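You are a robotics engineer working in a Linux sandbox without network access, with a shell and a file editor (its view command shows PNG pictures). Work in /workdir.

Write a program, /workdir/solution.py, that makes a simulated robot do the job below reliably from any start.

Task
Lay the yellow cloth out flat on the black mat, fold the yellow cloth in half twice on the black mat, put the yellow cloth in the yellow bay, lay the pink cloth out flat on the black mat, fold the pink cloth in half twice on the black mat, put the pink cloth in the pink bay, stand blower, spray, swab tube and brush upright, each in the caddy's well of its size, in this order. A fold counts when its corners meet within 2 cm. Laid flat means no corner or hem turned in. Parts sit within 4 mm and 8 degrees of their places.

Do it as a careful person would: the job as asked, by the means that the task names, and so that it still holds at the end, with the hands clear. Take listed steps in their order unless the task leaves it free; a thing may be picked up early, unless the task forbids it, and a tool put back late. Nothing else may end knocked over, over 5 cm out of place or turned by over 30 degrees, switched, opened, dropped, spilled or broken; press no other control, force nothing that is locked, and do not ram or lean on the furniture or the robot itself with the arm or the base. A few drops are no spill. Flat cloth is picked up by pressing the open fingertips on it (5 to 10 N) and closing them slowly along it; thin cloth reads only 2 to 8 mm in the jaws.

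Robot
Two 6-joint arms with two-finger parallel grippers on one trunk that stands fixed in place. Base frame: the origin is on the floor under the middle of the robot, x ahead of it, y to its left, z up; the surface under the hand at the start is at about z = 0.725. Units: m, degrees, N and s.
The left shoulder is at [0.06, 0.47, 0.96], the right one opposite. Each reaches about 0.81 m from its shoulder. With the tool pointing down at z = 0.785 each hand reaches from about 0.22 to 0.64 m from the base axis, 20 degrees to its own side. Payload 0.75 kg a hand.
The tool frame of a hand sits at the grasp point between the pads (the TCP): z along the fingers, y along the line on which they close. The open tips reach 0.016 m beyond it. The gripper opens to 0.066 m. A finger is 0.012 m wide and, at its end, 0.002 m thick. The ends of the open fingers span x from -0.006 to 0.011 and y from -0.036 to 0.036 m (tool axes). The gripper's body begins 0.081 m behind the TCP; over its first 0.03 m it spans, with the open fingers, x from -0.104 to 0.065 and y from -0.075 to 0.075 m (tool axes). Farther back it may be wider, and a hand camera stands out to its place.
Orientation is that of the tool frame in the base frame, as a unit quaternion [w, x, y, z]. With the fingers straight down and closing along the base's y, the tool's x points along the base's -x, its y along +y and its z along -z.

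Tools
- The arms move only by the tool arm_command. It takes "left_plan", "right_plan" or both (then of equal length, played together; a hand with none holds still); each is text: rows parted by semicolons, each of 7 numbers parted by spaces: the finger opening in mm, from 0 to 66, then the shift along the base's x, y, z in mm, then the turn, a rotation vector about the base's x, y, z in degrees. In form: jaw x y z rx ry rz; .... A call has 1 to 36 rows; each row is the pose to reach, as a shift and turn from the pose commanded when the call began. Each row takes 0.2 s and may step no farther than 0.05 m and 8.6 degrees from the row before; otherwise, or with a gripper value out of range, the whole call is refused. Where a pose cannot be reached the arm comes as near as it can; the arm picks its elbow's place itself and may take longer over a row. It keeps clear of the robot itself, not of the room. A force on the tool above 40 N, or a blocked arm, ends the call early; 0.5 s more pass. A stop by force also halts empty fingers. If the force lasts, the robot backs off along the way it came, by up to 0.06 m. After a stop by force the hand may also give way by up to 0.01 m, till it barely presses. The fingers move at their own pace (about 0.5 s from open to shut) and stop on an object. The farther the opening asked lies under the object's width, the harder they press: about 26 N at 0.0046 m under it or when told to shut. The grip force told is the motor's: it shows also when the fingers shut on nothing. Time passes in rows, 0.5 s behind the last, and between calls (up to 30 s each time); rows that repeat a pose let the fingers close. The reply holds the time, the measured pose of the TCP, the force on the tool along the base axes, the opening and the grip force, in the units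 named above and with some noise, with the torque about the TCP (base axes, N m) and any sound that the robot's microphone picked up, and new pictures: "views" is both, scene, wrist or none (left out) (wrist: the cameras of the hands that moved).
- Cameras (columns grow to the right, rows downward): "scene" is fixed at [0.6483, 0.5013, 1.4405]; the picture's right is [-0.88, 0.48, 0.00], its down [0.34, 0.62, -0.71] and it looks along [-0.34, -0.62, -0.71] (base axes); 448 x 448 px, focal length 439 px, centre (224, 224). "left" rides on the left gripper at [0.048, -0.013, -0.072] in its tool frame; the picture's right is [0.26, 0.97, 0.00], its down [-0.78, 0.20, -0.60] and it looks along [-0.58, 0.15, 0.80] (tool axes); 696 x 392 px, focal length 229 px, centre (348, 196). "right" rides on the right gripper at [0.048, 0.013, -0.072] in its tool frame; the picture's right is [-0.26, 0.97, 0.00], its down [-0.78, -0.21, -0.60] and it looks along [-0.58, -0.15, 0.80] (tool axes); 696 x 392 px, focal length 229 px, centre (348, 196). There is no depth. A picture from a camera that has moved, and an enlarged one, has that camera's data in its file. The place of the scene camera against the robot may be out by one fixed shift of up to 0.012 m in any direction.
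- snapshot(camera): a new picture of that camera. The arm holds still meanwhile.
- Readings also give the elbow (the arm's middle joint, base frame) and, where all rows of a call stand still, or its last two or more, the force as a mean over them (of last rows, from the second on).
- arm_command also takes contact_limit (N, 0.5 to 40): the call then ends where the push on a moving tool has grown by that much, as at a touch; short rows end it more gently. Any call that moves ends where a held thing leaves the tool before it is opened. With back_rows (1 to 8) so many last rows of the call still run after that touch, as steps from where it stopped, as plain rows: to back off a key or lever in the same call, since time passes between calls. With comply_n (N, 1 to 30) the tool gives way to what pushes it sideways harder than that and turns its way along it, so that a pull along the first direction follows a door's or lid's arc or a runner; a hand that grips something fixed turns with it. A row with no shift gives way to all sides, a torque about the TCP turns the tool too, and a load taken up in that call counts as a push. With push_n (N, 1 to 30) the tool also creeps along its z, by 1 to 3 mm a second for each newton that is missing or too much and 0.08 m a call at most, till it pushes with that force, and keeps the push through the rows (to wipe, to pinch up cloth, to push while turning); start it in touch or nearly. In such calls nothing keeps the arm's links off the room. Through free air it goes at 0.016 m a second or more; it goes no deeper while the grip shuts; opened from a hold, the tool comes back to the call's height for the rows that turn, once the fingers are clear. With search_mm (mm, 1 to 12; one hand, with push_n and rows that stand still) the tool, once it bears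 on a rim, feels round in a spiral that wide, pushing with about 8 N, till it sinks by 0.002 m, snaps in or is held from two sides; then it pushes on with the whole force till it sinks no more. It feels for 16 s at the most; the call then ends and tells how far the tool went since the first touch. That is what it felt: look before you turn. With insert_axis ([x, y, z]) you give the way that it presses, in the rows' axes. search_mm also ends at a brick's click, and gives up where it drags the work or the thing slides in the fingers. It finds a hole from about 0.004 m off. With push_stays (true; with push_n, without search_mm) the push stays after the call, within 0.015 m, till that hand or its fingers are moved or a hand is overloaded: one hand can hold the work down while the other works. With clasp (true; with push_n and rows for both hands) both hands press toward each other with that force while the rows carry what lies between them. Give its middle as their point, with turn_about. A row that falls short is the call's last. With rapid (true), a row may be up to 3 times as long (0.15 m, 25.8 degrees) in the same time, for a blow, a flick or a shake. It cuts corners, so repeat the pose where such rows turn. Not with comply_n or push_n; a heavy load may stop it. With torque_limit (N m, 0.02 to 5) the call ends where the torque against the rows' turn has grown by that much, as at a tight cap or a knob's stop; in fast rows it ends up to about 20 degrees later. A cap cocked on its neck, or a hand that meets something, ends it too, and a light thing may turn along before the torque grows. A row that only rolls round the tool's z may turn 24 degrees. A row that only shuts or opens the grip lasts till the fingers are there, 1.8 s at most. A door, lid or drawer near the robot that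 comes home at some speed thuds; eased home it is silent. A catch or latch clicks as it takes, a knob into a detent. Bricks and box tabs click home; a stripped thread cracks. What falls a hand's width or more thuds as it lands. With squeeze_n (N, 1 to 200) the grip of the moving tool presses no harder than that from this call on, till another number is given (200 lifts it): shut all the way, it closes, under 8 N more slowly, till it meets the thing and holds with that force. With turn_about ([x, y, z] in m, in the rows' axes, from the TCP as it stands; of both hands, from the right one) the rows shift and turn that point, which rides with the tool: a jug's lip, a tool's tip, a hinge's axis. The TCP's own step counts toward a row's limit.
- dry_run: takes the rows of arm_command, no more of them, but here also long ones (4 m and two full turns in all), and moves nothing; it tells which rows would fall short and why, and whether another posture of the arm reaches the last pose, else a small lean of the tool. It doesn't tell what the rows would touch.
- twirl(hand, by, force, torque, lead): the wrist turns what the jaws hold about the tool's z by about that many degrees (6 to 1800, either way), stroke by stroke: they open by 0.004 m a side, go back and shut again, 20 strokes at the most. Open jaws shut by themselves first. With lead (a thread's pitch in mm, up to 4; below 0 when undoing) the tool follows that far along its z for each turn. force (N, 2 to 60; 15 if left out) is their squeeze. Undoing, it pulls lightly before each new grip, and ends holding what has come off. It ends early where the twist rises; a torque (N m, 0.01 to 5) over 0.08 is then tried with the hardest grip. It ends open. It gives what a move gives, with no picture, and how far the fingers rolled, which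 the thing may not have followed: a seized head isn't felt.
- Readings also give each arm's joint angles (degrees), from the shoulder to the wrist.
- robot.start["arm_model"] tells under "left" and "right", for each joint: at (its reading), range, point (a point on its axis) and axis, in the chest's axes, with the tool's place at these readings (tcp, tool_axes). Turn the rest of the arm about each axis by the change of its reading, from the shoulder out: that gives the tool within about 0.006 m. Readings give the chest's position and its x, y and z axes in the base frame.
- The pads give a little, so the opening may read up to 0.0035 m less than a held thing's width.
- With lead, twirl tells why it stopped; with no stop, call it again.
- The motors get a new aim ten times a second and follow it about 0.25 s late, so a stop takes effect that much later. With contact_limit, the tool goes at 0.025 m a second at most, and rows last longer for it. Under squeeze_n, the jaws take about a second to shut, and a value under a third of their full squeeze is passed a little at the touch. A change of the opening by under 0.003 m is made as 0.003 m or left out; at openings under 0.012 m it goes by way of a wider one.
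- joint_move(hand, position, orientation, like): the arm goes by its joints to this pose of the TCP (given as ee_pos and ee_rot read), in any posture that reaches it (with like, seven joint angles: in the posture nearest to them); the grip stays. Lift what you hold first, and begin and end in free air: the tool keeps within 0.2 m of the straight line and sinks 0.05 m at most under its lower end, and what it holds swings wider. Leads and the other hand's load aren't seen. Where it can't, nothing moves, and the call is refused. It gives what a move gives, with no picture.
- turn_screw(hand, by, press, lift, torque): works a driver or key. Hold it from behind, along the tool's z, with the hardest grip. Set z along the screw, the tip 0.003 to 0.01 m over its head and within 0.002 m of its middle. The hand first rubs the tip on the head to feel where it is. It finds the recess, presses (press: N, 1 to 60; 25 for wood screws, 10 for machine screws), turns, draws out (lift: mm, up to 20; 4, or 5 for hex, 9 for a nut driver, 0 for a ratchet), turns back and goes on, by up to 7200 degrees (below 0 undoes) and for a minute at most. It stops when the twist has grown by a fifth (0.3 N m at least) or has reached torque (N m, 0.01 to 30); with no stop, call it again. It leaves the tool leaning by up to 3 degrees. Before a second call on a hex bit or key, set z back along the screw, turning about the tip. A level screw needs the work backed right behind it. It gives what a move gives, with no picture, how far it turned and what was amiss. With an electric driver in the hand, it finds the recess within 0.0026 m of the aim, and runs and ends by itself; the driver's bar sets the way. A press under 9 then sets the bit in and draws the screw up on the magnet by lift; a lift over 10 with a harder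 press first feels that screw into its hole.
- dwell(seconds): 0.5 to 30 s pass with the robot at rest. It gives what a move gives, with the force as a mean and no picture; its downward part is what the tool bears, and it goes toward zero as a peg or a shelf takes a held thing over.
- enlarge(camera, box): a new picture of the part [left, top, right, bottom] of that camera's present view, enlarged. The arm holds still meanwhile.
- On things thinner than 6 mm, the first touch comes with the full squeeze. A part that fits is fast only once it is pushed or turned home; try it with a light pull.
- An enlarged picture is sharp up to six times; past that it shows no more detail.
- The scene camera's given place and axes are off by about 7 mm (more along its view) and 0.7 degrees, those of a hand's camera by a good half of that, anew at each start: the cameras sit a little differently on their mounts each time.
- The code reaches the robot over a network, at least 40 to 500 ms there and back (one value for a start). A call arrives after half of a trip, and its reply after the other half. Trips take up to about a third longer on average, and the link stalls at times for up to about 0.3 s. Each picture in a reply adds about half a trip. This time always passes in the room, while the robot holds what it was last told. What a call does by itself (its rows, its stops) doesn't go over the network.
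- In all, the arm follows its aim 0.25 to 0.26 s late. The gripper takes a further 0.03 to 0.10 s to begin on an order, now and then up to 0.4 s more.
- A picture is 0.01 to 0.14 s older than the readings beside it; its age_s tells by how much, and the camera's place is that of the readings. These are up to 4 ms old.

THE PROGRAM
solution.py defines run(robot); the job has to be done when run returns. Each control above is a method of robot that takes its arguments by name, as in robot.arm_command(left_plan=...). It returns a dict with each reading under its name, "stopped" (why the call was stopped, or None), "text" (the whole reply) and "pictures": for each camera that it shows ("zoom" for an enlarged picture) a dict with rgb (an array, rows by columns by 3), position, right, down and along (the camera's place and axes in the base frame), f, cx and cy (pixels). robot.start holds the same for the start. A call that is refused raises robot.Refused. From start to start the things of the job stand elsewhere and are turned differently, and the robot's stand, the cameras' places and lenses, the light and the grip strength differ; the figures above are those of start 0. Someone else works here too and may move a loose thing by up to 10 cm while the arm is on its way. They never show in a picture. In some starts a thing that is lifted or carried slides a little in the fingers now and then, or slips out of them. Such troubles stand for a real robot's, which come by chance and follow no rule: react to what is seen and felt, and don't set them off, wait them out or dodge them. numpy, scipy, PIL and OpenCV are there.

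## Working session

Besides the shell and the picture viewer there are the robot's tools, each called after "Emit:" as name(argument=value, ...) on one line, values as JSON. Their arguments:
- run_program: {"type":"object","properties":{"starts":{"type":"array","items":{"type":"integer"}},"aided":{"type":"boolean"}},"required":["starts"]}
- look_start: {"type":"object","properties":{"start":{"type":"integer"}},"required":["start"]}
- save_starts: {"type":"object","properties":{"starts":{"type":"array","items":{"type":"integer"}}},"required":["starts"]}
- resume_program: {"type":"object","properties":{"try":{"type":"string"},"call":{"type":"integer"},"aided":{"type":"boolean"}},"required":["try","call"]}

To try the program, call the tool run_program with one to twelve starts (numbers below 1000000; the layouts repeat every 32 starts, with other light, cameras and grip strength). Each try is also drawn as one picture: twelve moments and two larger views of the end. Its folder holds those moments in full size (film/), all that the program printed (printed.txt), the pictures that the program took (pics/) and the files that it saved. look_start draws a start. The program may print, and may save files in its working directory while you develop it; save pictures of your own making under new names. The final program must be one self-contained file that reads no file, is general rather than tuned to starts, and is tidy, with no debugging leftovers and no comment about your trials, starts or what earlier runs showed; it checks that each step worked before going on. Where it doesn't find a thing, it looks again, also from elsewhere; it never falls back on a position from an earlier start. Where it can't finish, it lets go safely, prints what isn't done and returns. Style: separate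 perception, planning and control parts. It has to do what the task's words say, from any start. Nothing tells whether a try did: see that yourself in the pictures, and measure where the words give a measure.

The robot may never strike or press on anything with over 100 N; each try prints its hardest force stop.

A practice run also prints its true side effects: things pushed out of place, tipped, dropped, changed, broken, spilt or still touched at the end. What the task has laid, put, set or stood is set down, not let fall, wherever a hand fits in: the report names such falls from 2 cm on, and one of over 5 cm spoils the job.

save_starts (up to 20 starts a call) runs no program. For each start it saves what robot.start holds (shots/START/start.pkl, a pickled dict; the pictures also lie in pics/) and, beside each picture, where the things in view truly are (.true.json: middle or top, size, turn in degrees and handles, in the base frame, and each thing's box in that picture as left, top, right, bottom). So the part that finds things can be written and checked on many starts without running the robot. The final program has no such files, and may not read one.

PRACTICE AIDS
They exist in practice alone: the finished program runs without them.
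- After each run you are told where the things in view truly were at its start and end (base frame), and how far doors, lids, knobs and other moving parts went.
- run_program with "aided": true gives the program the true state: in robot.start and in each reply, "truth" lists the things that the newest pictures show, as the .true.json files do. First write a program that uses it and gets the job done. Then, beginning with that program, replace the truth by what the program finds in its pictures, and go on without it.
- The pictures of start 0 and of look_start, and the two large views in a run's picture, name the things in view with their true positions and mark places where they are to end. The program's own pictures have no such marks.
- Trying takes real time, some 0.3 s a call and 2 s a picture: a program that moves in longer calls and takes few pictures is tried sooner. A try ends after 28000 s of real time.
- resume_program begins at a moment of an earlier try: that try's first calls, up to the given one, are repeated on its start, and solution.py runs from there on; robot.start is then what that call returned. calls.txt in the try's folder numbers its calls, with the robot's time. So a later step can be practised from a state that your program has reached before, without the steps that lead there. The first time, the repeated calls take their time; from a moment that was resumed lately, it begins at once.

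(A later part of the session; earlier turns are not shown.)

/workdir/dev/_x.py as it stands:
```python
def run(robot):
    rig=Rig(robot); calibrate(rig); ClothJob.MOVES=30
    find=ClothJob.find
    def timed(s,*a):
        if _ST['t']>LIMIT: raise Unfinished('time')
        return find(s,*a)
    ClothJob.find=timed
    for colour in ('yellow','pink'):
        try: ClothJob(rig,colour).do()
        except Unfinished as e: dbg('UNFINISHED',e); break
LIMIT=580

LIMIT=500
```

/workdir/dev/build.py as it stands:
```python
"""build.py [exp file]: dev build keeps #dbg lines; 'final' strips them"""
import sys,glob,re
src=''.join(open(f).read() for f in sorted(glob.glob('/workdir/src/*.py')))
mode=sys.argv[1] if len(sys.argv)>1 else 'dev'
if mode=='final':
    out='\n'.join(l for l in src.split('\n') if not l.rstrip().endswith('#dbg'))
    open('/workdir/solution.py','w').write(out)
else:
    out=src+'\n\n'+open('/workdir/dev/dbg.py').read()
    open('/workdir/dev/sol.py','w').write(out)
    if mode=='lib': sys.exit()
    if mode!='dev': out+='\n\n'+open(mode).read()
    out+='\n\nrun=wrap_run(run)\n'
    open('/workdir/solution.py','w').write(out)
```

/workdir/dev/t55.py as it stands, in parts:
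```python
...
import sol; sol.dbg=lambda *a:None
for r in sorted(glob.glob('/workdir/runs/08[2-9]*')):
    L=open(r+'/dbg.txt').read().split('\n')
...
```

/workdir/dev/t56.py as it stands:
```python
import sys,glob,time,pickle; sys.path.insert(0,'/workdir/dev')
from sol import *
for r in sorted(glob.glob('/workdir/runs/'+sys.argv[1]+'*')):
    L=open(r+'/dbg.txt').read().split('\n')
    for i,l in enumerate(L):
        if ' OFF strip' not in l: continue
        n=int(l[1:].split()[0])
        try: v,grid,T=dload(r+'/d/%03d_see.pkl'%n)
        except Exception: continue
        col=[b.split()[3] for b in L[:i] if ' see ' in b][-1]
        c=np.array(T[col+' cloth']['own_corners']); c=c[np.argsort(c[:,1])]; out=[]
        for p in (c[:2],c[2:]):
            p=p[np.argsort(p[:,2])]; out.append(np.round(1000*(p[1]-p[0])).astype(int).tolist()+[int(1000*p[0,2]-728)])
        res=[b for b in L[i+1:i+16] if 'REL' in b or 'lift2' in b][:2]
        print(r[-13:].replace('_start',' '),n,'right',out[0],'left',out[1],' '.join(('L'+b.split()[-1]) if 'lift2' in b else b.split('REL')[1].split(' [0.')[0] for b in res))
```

View /workdir/view/a.png

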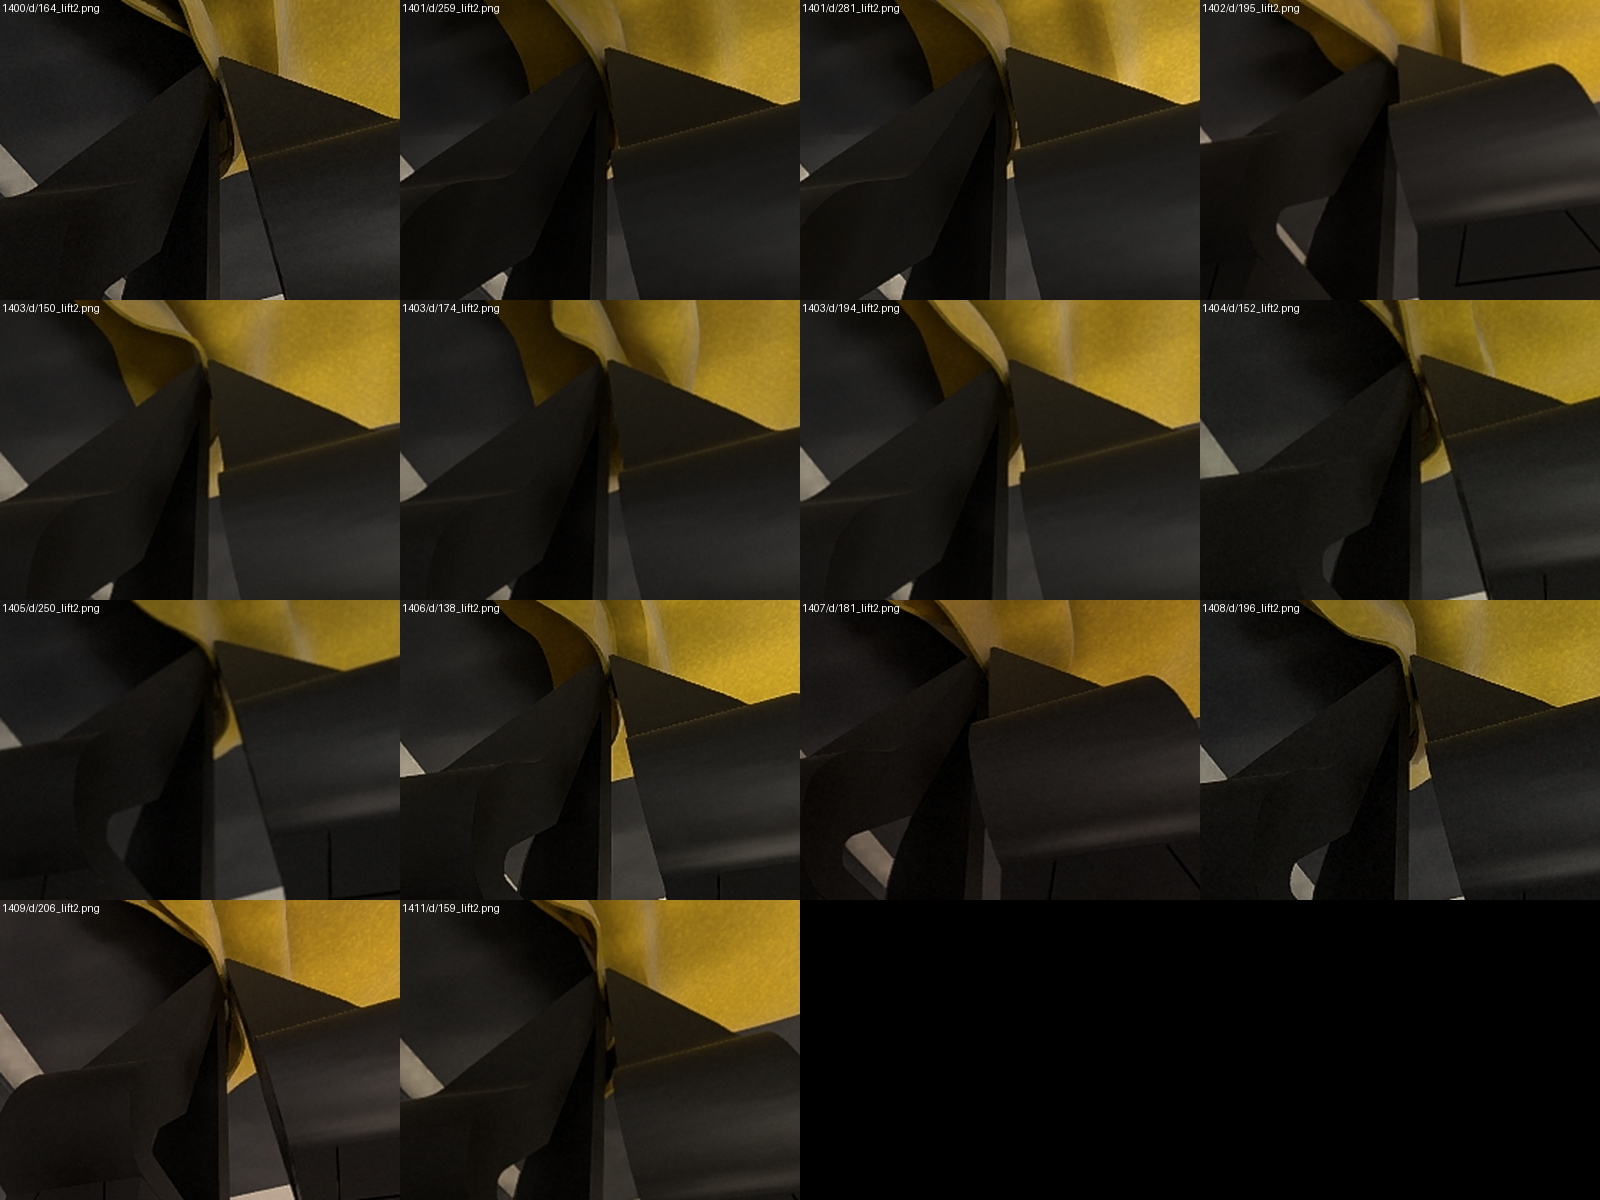

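```bash
cd /workdir; python3 dev/t56.py '08[0-8]' | cut -c1-150; grep -n "scoops(" dev/src_087/e_job2.py dev/src_085/e_job2.py dev/src_088/e_job2.py 2>/dev/null| cut -c1-220; sed -i "s#runs/08\[2-9\]\*#runs/'+sys.argv[1]+'*#" dev/t55.py; python3 dev/t55.py 089
```

```text
/081 900 283 right [4, 6, 6, 3] left [-2, 1, 16, 1]  [[1, 2, 10], [-1, 0, 11], [-4, -10, 20]] max 23  [[1, 1, 8], [-1, 0, 9], [-4, -6, 19]] max 20
/081 904 207 right [0, 7, 9, 5] left [-6, 2, 12, 8]  [[-10, 13, 4], [-13, 16, 9], [-2, -8, 17]] max 28  [[-9, 11, 4], [-11, 14, 7], [0, -6, 13]] max 2
/081 906 256 right [-20, -5, 1, 0] left [6, -4, 4, 0] 
/081 907 160 right [13, 8, 6, 11] left [4, 0, 6, 4]  [[2, 0, 3], [-27, -1, 8], [-4, 1, 10]] max 29  [[2, 0, 3], [-4, 2, 9], [-16, 4, 9]] max 19
/081 910 202 right [-32, -8, 5, 10] left [0, 11, 5, 0]  [[0, 11, 1], [-9, 3, 3], [-28, 1, 17]] max 34  [[3, 6, 1], [0, 12, 1], [-26, 2, 14]] max 32
084 1100 163 right [12, -14, 11, 0] left [2, -2, 3, 3]  [[3, -3, 2], [-2, 14, 8], [-9, -19, 15]] max 34  [[3, -3, 2], [-3, 16, 10], [-2, -13, 18]] max
084 1103 168 right [0, 10, 12, 8] left [4, 3, 5, 1] 
084 1103 307 right [-11, -10, 7, 8] left [7, -19, 9, 1] 
084 1106 270 right [-7, -19, 14, 0] left [24, -20, 15, 0] 
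084 1107 169 right [2, 3, 4, 0] left [-11, -2, 2, 9]  [[10, -8, 1], [-1, 27, 4], [3, 10, 12]] max 37  [[9, -8, 1], [-2, 29, 6], [4, 16, 7]] max 39
084 1107 357 right [3, 1, 0, 2] left [0, 1, 11, 1]  [[0, 2, 8], [-10, 1, 8], [-6, 5, 9]] max 13
084 1108 344 right [0, 9, 16, 0] left [-4, 5, 13, 5]  [[-6, 2, 1], [-1, 7, 2], [-13, 3, 25]] max 28
084 1110 228 right [-9, 5, 17, 4] left [-4, 1, 12, 0]  [[0, 2, 1], [-5, 4, 2], [-11, 2, 12]] max 16  [[0, 4, 1], [-2, 5, 2], [-8, 5, 9]] max 13
084 1111 236 right [-1, 2, 6, 12] left [-7, 0, 22, 0]  [[3, -12, 0], [4, -9, 1], [-2, -11, 8]] max 14  [[0, -14, 0], [0, -11, 2], [-1, -9, 5]] max 14
087 1204 155 right [2, -8, 11, 3] left [33, -11, 1, 0] 
087 1204 234 right [-37, -9, 1, 9] left [-1, 11, 6, 0]  [[-13, -13, 0], [-13, -1, 4], [-31, -3, 10]] max 33  [[-14, -12, 0], [-13, 0, 3], [-30, 2, 7]]
087 1205 279 right [10, -6, 10, 5] left [1, -14, 23, 0] 
087 1205 415 right [8, -3, 11, 9] left [-3, -3, 25, 0]  [[-20, 17, 2], [6, -4, 11], [-27, -9, 13]] max 35  [[-21, 17, 2], [7, -3, 9], [-25, -11, 10]] 
087 1206 723 right [9, 15, 13, 0] left [26, -37, 20, 0] 
087 1207 216 right [-19, 0, 14, 2] left [-1, 0, 11, 0]  [[-18, 21, 4], [-3, 1, 10], [-18, 10, 19]] max 28  [[-17, 21, 0], [-1, 1, 8], [-17, 17, 17]] m
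087 1207 380 right [2, 4, 15, 0] left [-24, 0, 14, 0]  [[2, 1, 8], [-22, 1, 8], [-7, -6, 18]] max 24  [[3, 1, 5], [-21, 1, 7], [-3, -6, 18]] max 24
087 1208 244 right [0, 1, 8, 11] left [-3, 1, 0, 4]  [[-2, 2, 0], [-7, -3, 4], [-3, -8, 7]] max 12  [[-2, 2, 0], [-1, -3, 4], [-1, -7, 5]] max 10
087 1208 514 right [-1, 5, 6, 11] left [5, 0, 3, 10]  [[22, 1, 3], [25, 0, 5], [17, -4, 5]] max 25  [[23, 6, 0], [26, 5, 1], [21, 2, 2]] max 26
087 1208 728 right [0, 8, 10, 6] left [-4, -5, 12, 9]  [[7, 23, 0], [3, 0, 2], [6, 6, 9]] max 24  [[-9, -24, 1], [-6, -24, 3], [-2, -8, 6]] max 26
087 1209 159 right [-3, -2, 7, 1] left [-6, -5, 14, 3]  [[-20, 121, 3], [-33, 128, 6], [-25, 110, 16]] max 132
087 1209 476 right [7, 20, 15, 0] left [11, -17, 9, 0] 
087 1209 562 right [-6, 4, 0, 0] left [-3, -7, 13, 4]  [[12, -159, 0], [2, -5, 11], [-2, -6, 15]] max 159
087 1210 253 right [4, -6, 5, 5] left [1, -5, 9, 0]  [[1, -5, 6], [-8, 16, 8], [-67, -63, 13]] max 99
087 1211 142 right [-3, -3, 11, 6] left [-6, -7, 16, 0]  [[-15, -4, 4], [7, -171, 4], [-5, -4, 12]] max 171
087 1211 335 right [-25, 1, 3, 13] left [9, -9, 3, 11] 
087 1214 293 right [5, -7, 4, 6] left [2, -15, 20, 0] 
087 1215 148 right [-1, 12, 10, 2] left [-6, 4, 15, 0]  [[-4, 5, 3], [3, 1, 5], [-19, -1, 29]] max 35  [[-3, 10, 1], [3, 3, 5], [-14, 2, 20]] max 24
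087 1215 410 right [-3, -3, 15, 0] left [-2, -6, 10, 0]  [[26, -154, 5], [-2, -5, 9], [-6, -5, 9]] max 156
087 1215 581 right [0, -2, 17, 0] left [-8, -3, 14, 0]  [[1, -1, 3], [2, 12, 4], [3, 5, 15]] max 16  [[-1, 1, 2], [2, 14, 3], [1, 8, 15]] max 17
088 1301 249 right [-18, -7, 9, 0] left [5, 5, 9, 2] L0.44 L0.17
088 1301 269 right [-20, -9, 10, 0] left [5, 5, 9, 2] L0.17 L0.22
088 1301 290 right [-24, -12, 6, 0] left [5, 6, 10, 2] L0.22
088 1302 183 right [2, 7, 13, 1] left [-25, 8, 1, 7] 
088 1302 256 right [2, -1, 13, 2] left [12, -9, 14, 6] 
088 1303 146 right [25, 15, 2, 0] left [5, -5, 4, 9] L0.28
088 1303 164 right [24, 15, 1, 0] left [4, -4, 5, 9] 
088 1303 237 right [18, 21, 13, 1] left [10, 4, 9, 1] L0.00  [[22, 2, 0], [8, 5, 10], [2, -5, 15]] max 26
088 1308 127 right [9, 4, 10, 7] left [-2, 0, 3, 8] L0.00  [[0, 1, 2], [0, 9, 9], [-13, 4, 14]] max 20
088 1310 229 right [-4, 9, 3, 4] left [9, 1, 6, 3] L0.00  [[10, 1, 6], [0, -3, 13], [-10, -7, 18]] max 25
088 1311 157 right [-4, -2, 4, 7] left [8, -5, 2, 0] L0.17 L0.06
088 1311 178 right [-4, -3, 5, 6] left [8, -5, 3, 0] L0.06  [[-18, 135, 0], [-25, 141, 0], [-23, 136, 6]] max 143
dev/src_087/e_job2.py:261:        grasp = next(iter(scoops(arm, at_height(strip.rim_at(0), MAT_Z), strip.inward(0), 33.0, 7.5, drift=0.014)), None)
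dev/src_087/e_job2.py:292:        grasp = next(iter(scoops(arm, at_height(packet.middle_of(0), MAT_Z), packet.inward(0), 32.0, 12.0, drift=0.014, force=7.0)), None)
dev/src_088/e_job2.py:256:        grasp = next(iter(scoops(arm, at_height(strip.rim_at(0), MAT_Z), along, 33.0, SCOOP2, drift=0.014)), None)
dev/src_088/e_job2.py:311:        grasp = next(iter(scoops(arm, at_height(packet.middle_of(0), MAT_Z), packet.inward(0), 32.0, 12.0, drift=0.014, force=7.0)), None)
089 1400 152 x 396 off -13.6 z  0.7 tilt  5.9 lean  -1 F  7.4 w 32.8 | off  23.8 z  1.8 tilt  9.8 lean  -1 F  9.9 w  6.7 | L0.00 max17
089 1401 249 x 349 off -15.9 z -0.9 tilt  6.0 lean  -0 F  7.4 w 33.1 | off  24.1 z  0.2 tilt  9.9 lean   0 F 11.4 w  3.4 | L0.80 L0.67
089 1401 270 x 353 off -13.9 z -0.9 tilt  6.1 lean  -0 F  7.0 w 32.7 | off  22.8 z -0.8 tilt  9.9 lean   0 F 12.6 w  7.2 | L0.67 max168
089 1402 185 x 347 off -13.3 z  1.2 tilt  5.5 lean  -0 F  9.2 w 33.0 | off  28.4 z  2.8 tilt  9.8 lean  -1 F 14.8 w  2.0 | L0.60 max161
089 1403 138 x 398 off -11.0 z  1.0 tilt  6.6 lean  -1 F  8.5 w 32.4 | off  21.0 z  1.5 tilt 10.9 lean  -1 F 14.2 w  7.6 | L1.00 L0.80
089 1403 165 x 392 off -12.3 z  1.2 tilt  6.3 lean  -0 F  7.9 w 32.4 | off  32.4 z  4.3 tilt 10.7 lean  -0 F  9.3 w  1.6 | L0.80 L0.40
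089 1403 185 x 394 off -12.9 z  1.0 tilt  6.2 lean  -0 F  7.6 w 32.6 | off  27.3 z  2.5 tilt 10.1 lean  -0 F 10.4 w  2.4 | L0.40 max168
089 1404 141 x 398 off -11.6 z  1.3 tilt  6.6 lean  -1 F  7.8 w 32.8 | off  31.2 z  3.1 tilt 10.4 lean  -1 F  5.1 w  2.3 | L0.00 max26
089 1405 239 x 347 off -14.7 z  1.2 tilt  5.9 lean  -0 F  8.1 w 32.8 | off  26.3 z  2.9 tilt  9.7 lean  -0 F  5.5 w  2.4 | L0.00 max19
089 1406 128 x 407 off -12.1 z  1.5 tilt  6.2 lean   0 F  8.2 w 33.1 | off  25.7 z  2.9 tilt 10.2 lean  -1 F 10.1 w  2.5 | L0.33 max153
089 1407 173 x 397 off -12.4 z  0.0 tilt  6.1 lean   0 F  9.9 w 32.8 | off  26.2 z  1.5 tilt 10.0 lean   0 F 10.0 w  3.9 | L0.00 max13
089 1408 185 x 406 off -11.7 z  0.0 tilt  6.3 lean  -1 F  8.5 w 32.8 | off  23.9 z  0.7 tilt 10.1 lean  -1 F  6.9 w  8.4 | L0.00 max18
089 1409 197 x 398 off -13.6 z  2.2 tilt  6.0 lean  -0 F  8.5 w 32.6 | off  24.3 z  3.2 tilt 10.0 lean  -0 F  8.4 w  7.8 | L0.00 max31
089 1411 151 x 408 off -14.5 z -0.2 tilt  5.6 lean  -1 F  9.8 w 33.1 | off  22.5 z  0.7 tilt  9.8 lean  -1 F  6.8 w  7.6 | L0.00 max27
```

```bash
cd /workdir; cat dev/t47.py; grep -n "def report_bay" -A22 dev/dbg.py; grep -n "BAY_\|CADDY_" src/a_geometry.py src/b_perception.py | head -20; for s in 1400 1404 1405 1407 1411; do grep -E -A3 "bay face|nudged" runs/089_start$s/dbg.txt | grep -E "REL|bay face|nudged|OFF" | cut -c1-200; echo; done; python3 dev/t47.py 4 '089*/d/'
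```

```text
"""bay pictures, rectified in the caddy's frame"""
import sys,glob; sys.path.insert(0,'/workdir/dev')
from sol import *
ims=[]; cols=int(sys.argv[1])
for a in sys.argv[2:]:
  for f in sorted(glob.glob('/workdir/runs/'+a+'*_bay.pkl')):
    v,g,T=dload(f); C=v.calibration.place('caddy'); c=(g.low+g.high)/2
    col='yellow' if (C.inverse().apply(at_height(c,0)))[0]<0 else 'pink'
    G=Grid(c-0.105,c+0.105,0.0007); im,k=G.sample(v,v.rgb,0.735); im=np.clip(im*(200/np.percentile(im.max(2),80)),0,255).astype(np.uint8)
    t=T[col+' cloth']; p=np.array(t['own_corners']); b=T.get(col+' bay'); m=max(norm(a-b) for a in p for b in p)
    if b:
        q=p[:,:2]-b['top'][:2]+c
        for u,z in zip(q,p[:,2]): u=G.cells(u)[::-1].round().astype(int); cv2.circle(im,tuple(map(int,u)),3,(0,255,0),1)
    cv2.putText(im,f.split('/')[3][:3]+' '+f.split('_start')[1].replace('/d/',' ')[:-8]+' %d'%(1000*m),(2,12),0,0.45,(0,255,255),1); ims.append(im[:299,:299])
while len(ims)%cols: ims.append(ims[0]*0)
cv2.imwrite('/workdir/view/a.png',np.vstack([np.hstack(ims[i:i+cols]) for i in range(0,len(ims),cols)])[...,::-1])
124:def report_bay(job,view,face):
125-    grid=Grid(job.bay-0.105,job.bay+0.105,0.001); dbg('bay face',None if face is None else mm(side_lengths(face)))
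126-    dimg("bay", grid.sample(view, view.rgb, 0.735)[0]); dsave("bay", (view, grid, dict(_ST["truth"]))); spread_of(job.colour); checkpoint(job, "bay")
src/a_geometry.py:25:BAY_Z = 0.7295
src/a_geometry.py:26:BAY_PITCH = 0.168
src/a_geometry.py:27:BAY_FRAME_INSIDE = 0.135
src/a_geometry.py:28:CADDY_BOX = np.array([[-0.17, -0.138], [0.17, 0.086]])
src/a_geometry.py:29:CADDY_TOP = 0.753
src/b_perception.py:180:BAY_CENTRES = {"yellow": np.array([-BAY_PITCH / 2, 0.0]), "pink": np.array([BAY_PITCH / 2, 0.0])}
src/b_perception.py:182:    square_outline("caddy", colour, centre, [BAY_FRAME_INSIDE] * 2, BAY_Z, 10) for colour, centre in BAY_CENTRES.items()]
[212 415s] bay face [122.6, 111.7, 127.3, 111.9]
[212 415s] REL [[-9, 2, 0], [-18, -27, 6], [-4, 2, 7]] max 33 [0.395, -0.358, 0.734] 0.764
[220 429s] nudged {'right': ([370, -339, 733], [-1.2, -3.4, 5.8], 30.0)}
[223 433s] bay face [126.1, 127.3, 128.3, 116.1]
[223 433s] REL [[-8, 3, 0], [-21, -11, 2], [-4, 3, 7]] max 24 [0.394, -0.354, 0.734] 0.755
[233 450s] nudged {'right': ([371, -345, 733], [0.2, -3.8, 8.0], 29.9)}
[236 454s] bay face [126.2, 122.3, 127.6, 127.8]
[236 454s] REL [[-9, 2, 0], [-5, 2, 2], [-20, -4, 2]] max 20 [0.394, -0.351, 0.735] 0.753

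[192 322s] bay face [119.9, 109.8, 115.0, 113.6]
[192 322s] REL [[-2, 3, 2], [0, 3, 9], [9, -23, 15]] max 31 [0.397, -0.358, 0.734] 0.758
[201 334s] nudged {'right': ([371, -342, 733], [-1.7, -4.9, 6.8], 29.6)}
[204 338s] bay face [122.9, 122.8, 123.1, 120.8]
[204 338s] REL [[-2, 3, 1], [0, 3, 12], [3, -7, 17]] max 20 [0.396, -0.354, 0.733] 0.749
[212 349s] nudged {'right': ([370, -352, 733], [-0.8, -5.0, 7.3], 29.6)}
[215 353s] bay face [121.7, 129.5, 133.0, 125.0]
[215 353s] REL [[2, -2, 0], [1, 0, 16], [4, -6, 23]] max 24 [0.394, -0.351, 0.734] 0.753

[292 522s] bay face [125.8, 121.3, 132.2, 108.1]
[292 522s] REL [[-1, 0, 4], [6, 0, 4], [-14, -28, 7]] max 35 [0.348, -0.41, 0.734] 0.749
[298 532s] nudged {'right': ([325, -384, 734], [-1.5, -5.1, 10.1], 29.8)}
[301 536s] bay face [131.0, 109.8, 128.1, 121.9]
[301 536s] REL [[0, 0, 4], [7, 1, 4], [-9, -14, 24]] max 30 [0.348, -0.404, 0.734] 0.759
[308 548s] nudged {'right': ([324, -388, 734], [-0.7, -3.6, 6.5], 29.8)}
[311 552s] bay face [132.0, 125.5, 127.6, 121.9]
[311 552s] REL [[1, -1, 3], [8, 0, 3], [-9, -7, 26]] max 29 [0.347, -0.401, 0.734] 0.759

[221 361s] bay face [121.9, 112.0, 129.3, 112.4]
[221 361s] REL [[2, 2, 4], [-10, -13, 7], [2, 2, 9]] max 19 [0.395, -0.375, 0.734] 0.755
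[230 373s] nudged {'right': ([371, -343, 734], [-2.1, -3.3, 2.9], 29.6)}
[233 377s] bay face [130.0, 109.8, 127.7, 135.5]
[233 377s] REL [[2, 9, 2], [2, 11, 7], [-8, 5, 7]] max 13 [0.394, -0.369, 0.734] 0.747

[208 335s] bay face [128.2, 116.5, 128.3, 114.9]
[208 335s] REL [[-2, 3, 1], [4, 6, 6], [-1, -12, 18]] max 23 [0.394, -0.37, 0.733] 0.75
[216 346s] nudged {'right': ([379, -347, 733], [-1.6, -4.4, 7.4], 30.0)}
[219 350s] bay face [130.7, 115.8, 131.8, 131.2]
[219 350s] REL [[-2, 6, 1], [4, 13, 4], [-2, 0, 19]] max 21 [0.393, -0.366, 0.734] 0.749
```

View /workdir/view/a.png

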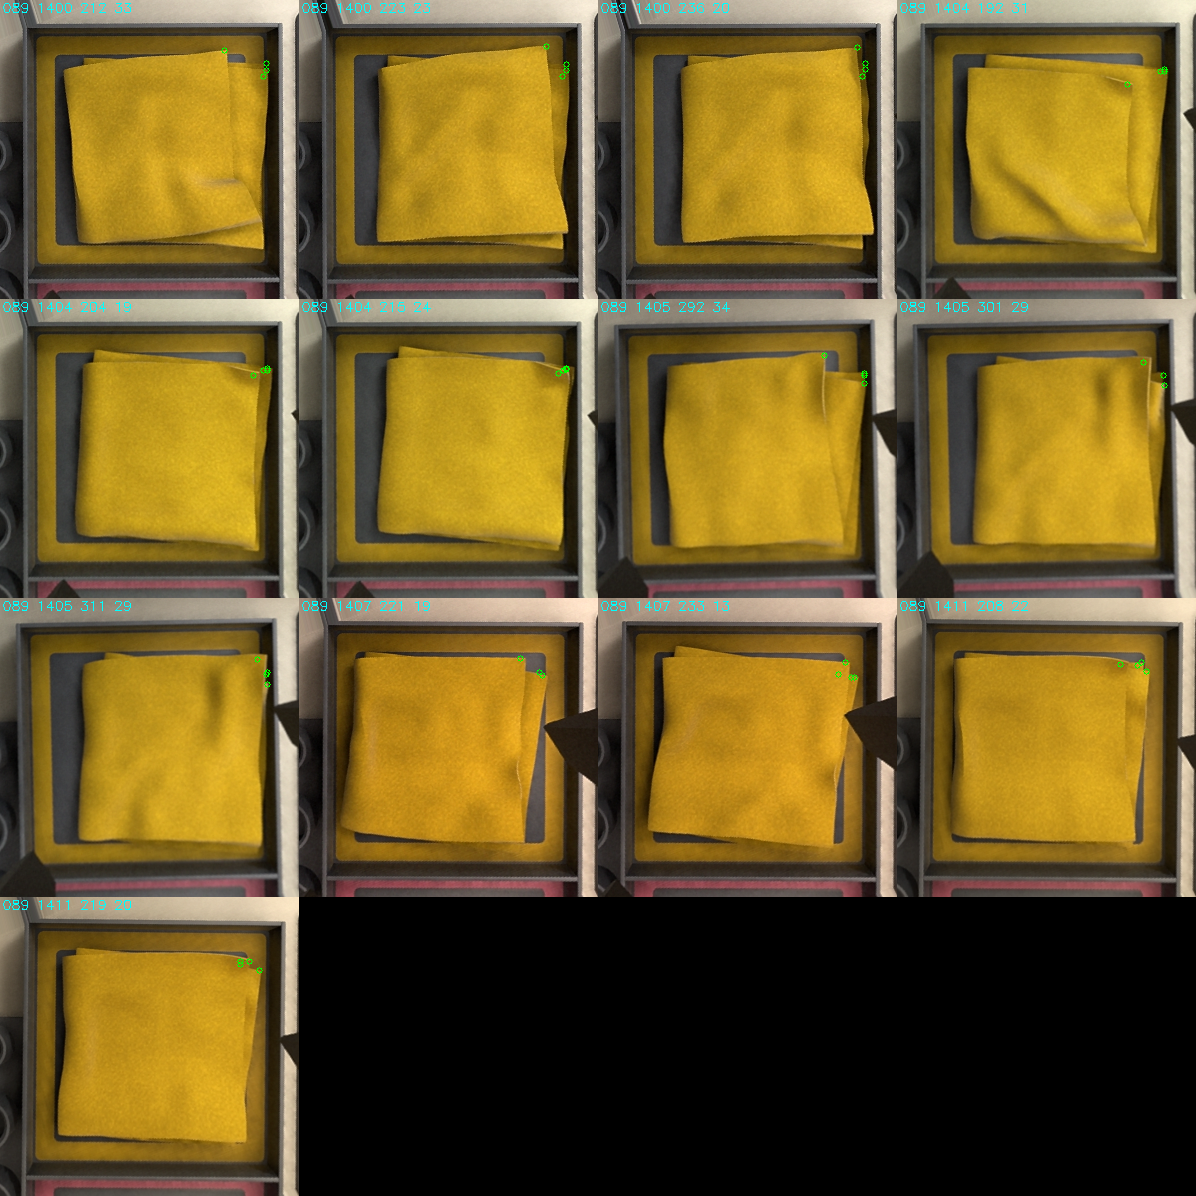

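```bash
cd /workdir; cat dev/dbg.py | sed -n 1,140p; grep -l restore dev/x4*.py; cat dev/x45.py; cat dev/par.py; ls runs/089_start1403/ck | head -50
```

```text
import pickle, time, os, traceback
np.set_printoptions(precision=4,suppress=True,linewidth=200)
_ST={'n':0,'log':[],'truth':{},'t':0,'img':0}
def dbg(*a):
    with open('dbg.txt','a') as f: print(f"[{_ST['n']} {_ST['t']:.0f}s]",*a,file=f)
def dimg(name,im):
    _ST['img']+=1
    os.makedirs('d',exist_ok=True); cv2.imwrite(f"d/{_ST['n']:03d}_{name}.png",im[...,::-1] if im.ndim==3 else im)
def dsave(name,obj):
    os.makedirs('d',exist_ok=True); pickle.dump(obj,open(f"d/{_ST['n']:03d}_{name}.pkl",'wb'))
def _truth(r):
    T=r.get('truth')
    if isinstance(T,dict): T=T.get('things',[])
    for t in T or []: _ST['truth'][t['name']]=t
def truth(n): return _ST['truth'].get(n)
class Tap:
    def __init__(s,robot): s._r=robot; s.start=robot.start; s.Refused=robot.Refused; _truth(robot.start)
    def __getattr__(s,n):
        f=getattr(s._r,n)
        def g(**k):
            t=time.time()
            try: r=f(**k)
            except Exception as e:
                _ST['n']+=1; dbg('REFUSED',n,e); raise
            _ST['n']+=1; _ST['t']=r.get('time',_ST['t']); _truth(r)
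            _ST['log'].append((_ST['n'],n,k,{a:b for a,b in r.items() if a!='pictures'},time.time()-t))
            return r
        return g
def checkpoint(obj,name=''):
    """state for resume_program"""
    rig=obj.rig if hasattr(obj,'rig') else obj
    robot=rig.robot; rig.robot=None
    os.makedirs('ck',exist_ok=True); pickle.dump((obj,_ST['n'],_ST['truth']),open(f"ck/{_ST['n']:03d}{name}.pkl",'wb')); rig.robot=robot
class _U(pickle.Unpickler):
    def find_class(s,m,n):
        if n in globals() and isinstance(globals()[n],type) and not m.startswith(('numpy','scipy','builtins')): return globals()[n]
        return super().find_class(m,n)
def dload(f): return _U(open(f,'rb')).load()
def restore(f,robot):
    obj,_ST['n'],T=dload(f); _ST['truth'].update(T); rig=obj.rig if hasattr(obj,'rig') else obj
    rig.robot=robot
    return obj
def wrap_run(f):
    def run(robot):
        import sys,types
        m=sys.modules.get(Pose.__module__)
        if m is None or getattr(m,'Pose',None) is not Pose:
            m=types.ModuleType(Pose.__module__); m.__dict__.update(globals()); sys.modules[Pose.__module__]=m
        t=time.time()
        try: f(Tap(robot))
        except Exception:
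            dbg(traceback.format_exc()); raise
        finally:
            dbg('real time %.0f cpu %.0f'%(time.time()-t,time.process_time())); pickle.dump(_ST['log'],open('log.pkl','wb'))
    return run
def mm(v): return np.round(np.array(v,float)*1000,1).tolist()
def state(rig,hs,name): dbg(name,{h:(np.round(rig.pose(h).tip*1000).astype(int).tolist(),rig.force(h).round(1).tolist(),mm(rig.width(h))) for h in hs})
def true_corners(rig,colour=None):
    t=truth((colour or _ST.get('cloth','yellow'))+' cloth'); m=truth('black mat')
    if not t or not m: return None
    c=np.array(t['own_corners']); x,y,a=rig.calibration.values['mat','place']
    c[:,:2]=(c[:,:2]-m['top'][:2])@about_z(np.degrees(a))[:2,:2].T+[x,y]; return c
def spread_of(colour):
    t=truth(colour+' cloth')
    if t:
        c=np.array(t['own_corners']); c=c[np.argsort(c[:,2])]; dbg('REL',np.round((c-c[0])[1:]*1000).astype(int).tolist(),'max %.0f'%(1000*max(norm(a-b) for a in c for b in c)),t['centre'],t['top_z'])
def report(job,S):
    t=truth(job.colour+' cloth'); _ST['tc']=true_corners(job.rig,job.colour)
    dbg('see',job.colour,'area %.2f'%(S.area/CLOTH_SIDE**2),*(('open',t['lies_open'],'top',t['top_z']) if t else ()))
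    if t and S.area<0.58*CLOTH_SIDE**2:
        c=np.array(t['own_corners']); D=sorted((norm(c[i]-c[j]),i,j) for i in range(4) for j in range(i))
        if D[5][0]<0.06: spread_of(job.colour)
        elif D[1][0]<0.05: dbg('PAIRS',[np.round((c[i]-c[j])*np.sign(c[i][2]-c[j][2])*1000).astype(int).tolist() for _,i,j in D[:2]])
    dsave('see',(S.view,S.grid,dict(_ST['truth'])))
def draw(S,view,name,marks=(),dots=()):
    g=Grid(S.centre-0.2,S.centre+0.2,0.001); im,k=g.sample(view,view.rgb,CLOTH_Z); im[~k]//=3; im=im.copy()
    P=lambda p: tuple(int(round(v)) for v in g.cells(p)[::-1])
    for c in S.corners:
        cv2.putText(im,f'{c.angle:.0f}/{c.crookedness*1000:.1f}',P(c.point-0.016*c.inward+[0.004,-0.025]),0,0.42,(0,200,255),1)
    if _ST.get('tc') is not None:
        for i,c in enumerate(_ST['tc']): cv2.circle(im,P(c),4,(0,255,0),2)
    for a,b in marks: cv2.line(im,P(a),P(b),(255,0,0),3)
    for p in dots: cv2.circle(im,P(p),3,(255,255,255),-1)
    dimg(name,im)
def show(S,name,grasps,handles=None):
    draw(S,S.view,name,[g.fingertips for g in grasps.values()],[h.point for h in (handles or {}).values()])
    if grasps: dbg(name,{h:'yaw %.0f lean %.0f'%(wrap(g.yaw),np.degrees(np.arccos(-g.pose.R[2,2]))) for h,g in grasps.items()})
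def variant():
    m=re.search(r'start(\d+)',os.getcwd()); return int(m.group(1))
def runno(): return int(os.getcwd().split('/')[-1][:3])
ITEM_NAMES={'blower':'air blower','spray':'screen spray','swab tube':'swab tube','brush':'dusting brush'}
def item_truth(item):
    t=truth(ITEM_NAMES[item.name]); c=truth('cleaning caddy')
    if not t or not c: return None
    a=c['yaw']+90; d=about_z(-a)@(np.array(t['centre'])-c['centre'])+[-item.well_x,-0.026-WELL_ROW,0]
    return 'true',mm(d[:2]),'foot',mm(t['foot_top_z'][0]),'tilt',t['tilt']
def item_error(rig,item,pose,well=None):
    t=truth(ITEM_NAMES[item.name]); c=truth('cleaning caddy')
    if not t or not c: return None
    if well is not None: return item_truth(item)
    C=rig.calibration.place('caddy'); p=C.apply(about_z(-c['yaw']-90)@(np.array(t['centre'])-c['centre'])+[0,-0.026,0])
    return np.round(1000*(pose.p-p)[:2]).astype(int).tolist()
def outlined(view,item,pose,well=None):
    im=np.clip(view.rgb*1.4,0,255).astype(np.uint8).copy()
    if pose is not None:
        for p in view.project(pose.apply(Figure(view,item,pose).edges()[0]))[0]: cv2.circle(im,tuple(int(round(v)) for v in np.clip(p,-1e4,1e4)),1,(255,255,0),-1)
    if well is not None:
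        for r in (item.bore,item.bore+WELL_RIM):
            for a in range(0,360,10): cv2.circle(im,tuple(int(round(v)) for v in view.project(at_height(well+r*direction(a),CADDY_TOP))[0]),1,(255,0,255),-1)
    return im
def offsets(job,q,name=''):
    c=true_corners(job.rig,job.colour); out=[]
    if c is None: return
    for i,p in enumerate(c):
        k=int(np.argmin(np.linalg.norm(q.corners-p[:2],axis=1))); sx=[1,-1,-1,1][k]; sy=[1,1,-1,-1][k]
        out.append((k,i,'%s%d(%3d,%3d,%2d)'%(['nr','fr','fl','nl'][k],i,1000*sx*(p[0]-q.corners[k][0]),1000*sy*(p[1]-q.corners[k][1]),1000*(p[2]-.728))))
    dbg('OFF',name,' '.join(o[2] for o in sorted(out)),np.round(q.lengths*1000).astype(int))
def peek(rig,name,hand='right',at=None):
    v=rig.look_at(hand,(rig.pose(hand).tip if at is None else at)+np.array(list(itertools.product((-.035,.035),(-.04,.04),(0,)))))
    dsave(name,v); dimg(name,cv2.resize(np.clip(v.rgb*1.5,0,255).astype(np.uint8),(400,int(400*v.rgb.shape[0]/v.rgb.shape[1])),interpolation=cv2.INTER_AREA))
def report_packet(job,p):
    dbg("packet", mm(p.lengths), 'face', None if p.face is None else (mm(side_lengths(p.face)), mm(p.corners[3]-p.face[3])), 'NEAT' if p.is_neat(job.leeway) else 'bad')
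    show(p.shape, "packet", {}); offsets(job, p, "packet"); checkpoint(job, "packet")
def report_bay(job,view,face):
    grid=Grid(job.bay-0.105,job.bay+0.105,0.001); dbg('bay face',None if face is None else mm(side_lengths(face)))
    dimg("bay", grid.sample(view, view.rgb, 0.735)[0]); dsave("bay", (view, grid, dict(_ST["truth"]))); spread_of(job.colour); checkpoint(job, "bay")
dev/x4.py
dev/x43.py
dev/x44.py
dev/x45.py
def run(robot):
    job=restore('/workdir/runs/%s/ck/%sstrip.pkl'%BASE,robot); rig=job.rig; _ST['cloth']=job.colour
    v,g,_=dload('/workdir/runs/%s/d/%s_see.pkl'%BASE); strip=Quad(job.silhouette(v,g,job.colour))
    hand='right'; arm=rig.kinematics[hand]
    grasp = next(iter(scoops(arm, at_height(strip.rim_at(0), MAT_Z), strip.inward(0), 33.0, 7.5, drift=0.014)), None)
    rig.take({hand: grasp})
    c=strip.centre
    sc=rig.look('scene')
    def peep(name):
        px=rig.calibration and sc.project(np.array([at_height(c+[x,y],z) for x in (-.08,.08) for y in (-.06,.16) for z in (0.727,0.8)]))[0]
        v=rig.look('scene',[*px.min(0),*px.max(0)])
        dimg(name,cv2.resize(np.clip(v.rgb*1.4,0,255).astype(np.uint8),(640,int(640*v.rgb.shape[0]/v.rgb.shape[1])),interpolation=cv2.INTER_AREA))
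        tc=true_corners(rig,job.colour); dbg('PEEP',name,np.round(1000*(rig.pose(hand).tip-[*c,MAT_Z])).astype(int).tolist(),np.round(1000*(tc-[*c,MAT_Z])).astype(int).tolist())
    along = unit(strip.middle_of(2) - strip.middle_of(0)); start=grasp.shut.tip[:2]; end=strip.middle_of(2) - END * along
    path=[held_pose(arm, start + share * (end - start), MAT_Z + z, grasp.yaw, unit(end - start), tilt) for share, z, tilt in ARC]
    k0=0
    for k in STOPS:
        rig.pursue({hand:path[k0:k+1]},speed=0.1,pause=1); k0=k+1; peep('arc')
    rig.settle([hand], 0.003, 2)
    if PEEK: peep('settled')
    rig.grip({hand:34.0}); peep('open')
    job.unroll({hand: along}); peep('unrolled')
    job.expected = strip.centre + 0.06 * along
    packet = Quad(job.find(0.1)); offsets(job, packet, "packet")
    print(''.join(l[:170].rstrip()+'\n' for l in open('dbg.txt') if 'REL' in l or 'PEEP' in l or 'STOP' in l or 'OFF' in l))
BASE=('084_start1107','169'); END=0.022; STOPS=(2,3,4,5); PEEK=False
ARC=((0.08, 0.03, 5), (0.25, 0.07, 4), (0.5, 0.1, 0), (0.75, 0.08, 0), (0.95, 0.045, 0), (1.0, 0.018, 0))
"""par.py xN.py 'A=..; B=..' : build with extra parameter line"""
import sys,subprocess
open('/workdir/dev/_x.py','w').write(open('/workdir/dev/'+sys.argv[1]).read()+'\n'+sys.argv[2]+'\n')
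subprocess.run(['python3','/workdir/dev/build.py','/workdir/dev/_x.py'])
044see.pkl
067see.pkl
086see.pkl
111flat.pkl
111see.pkl
138see.pkl
138strip.pkl
165see.pkl
165strip.pkl
185see.pkl
185strip.pkl
222packet.pkl
222see.pkl
224see.pkl
245see.pkl
266see.pkl
289see.pkl
309see.pkl
```

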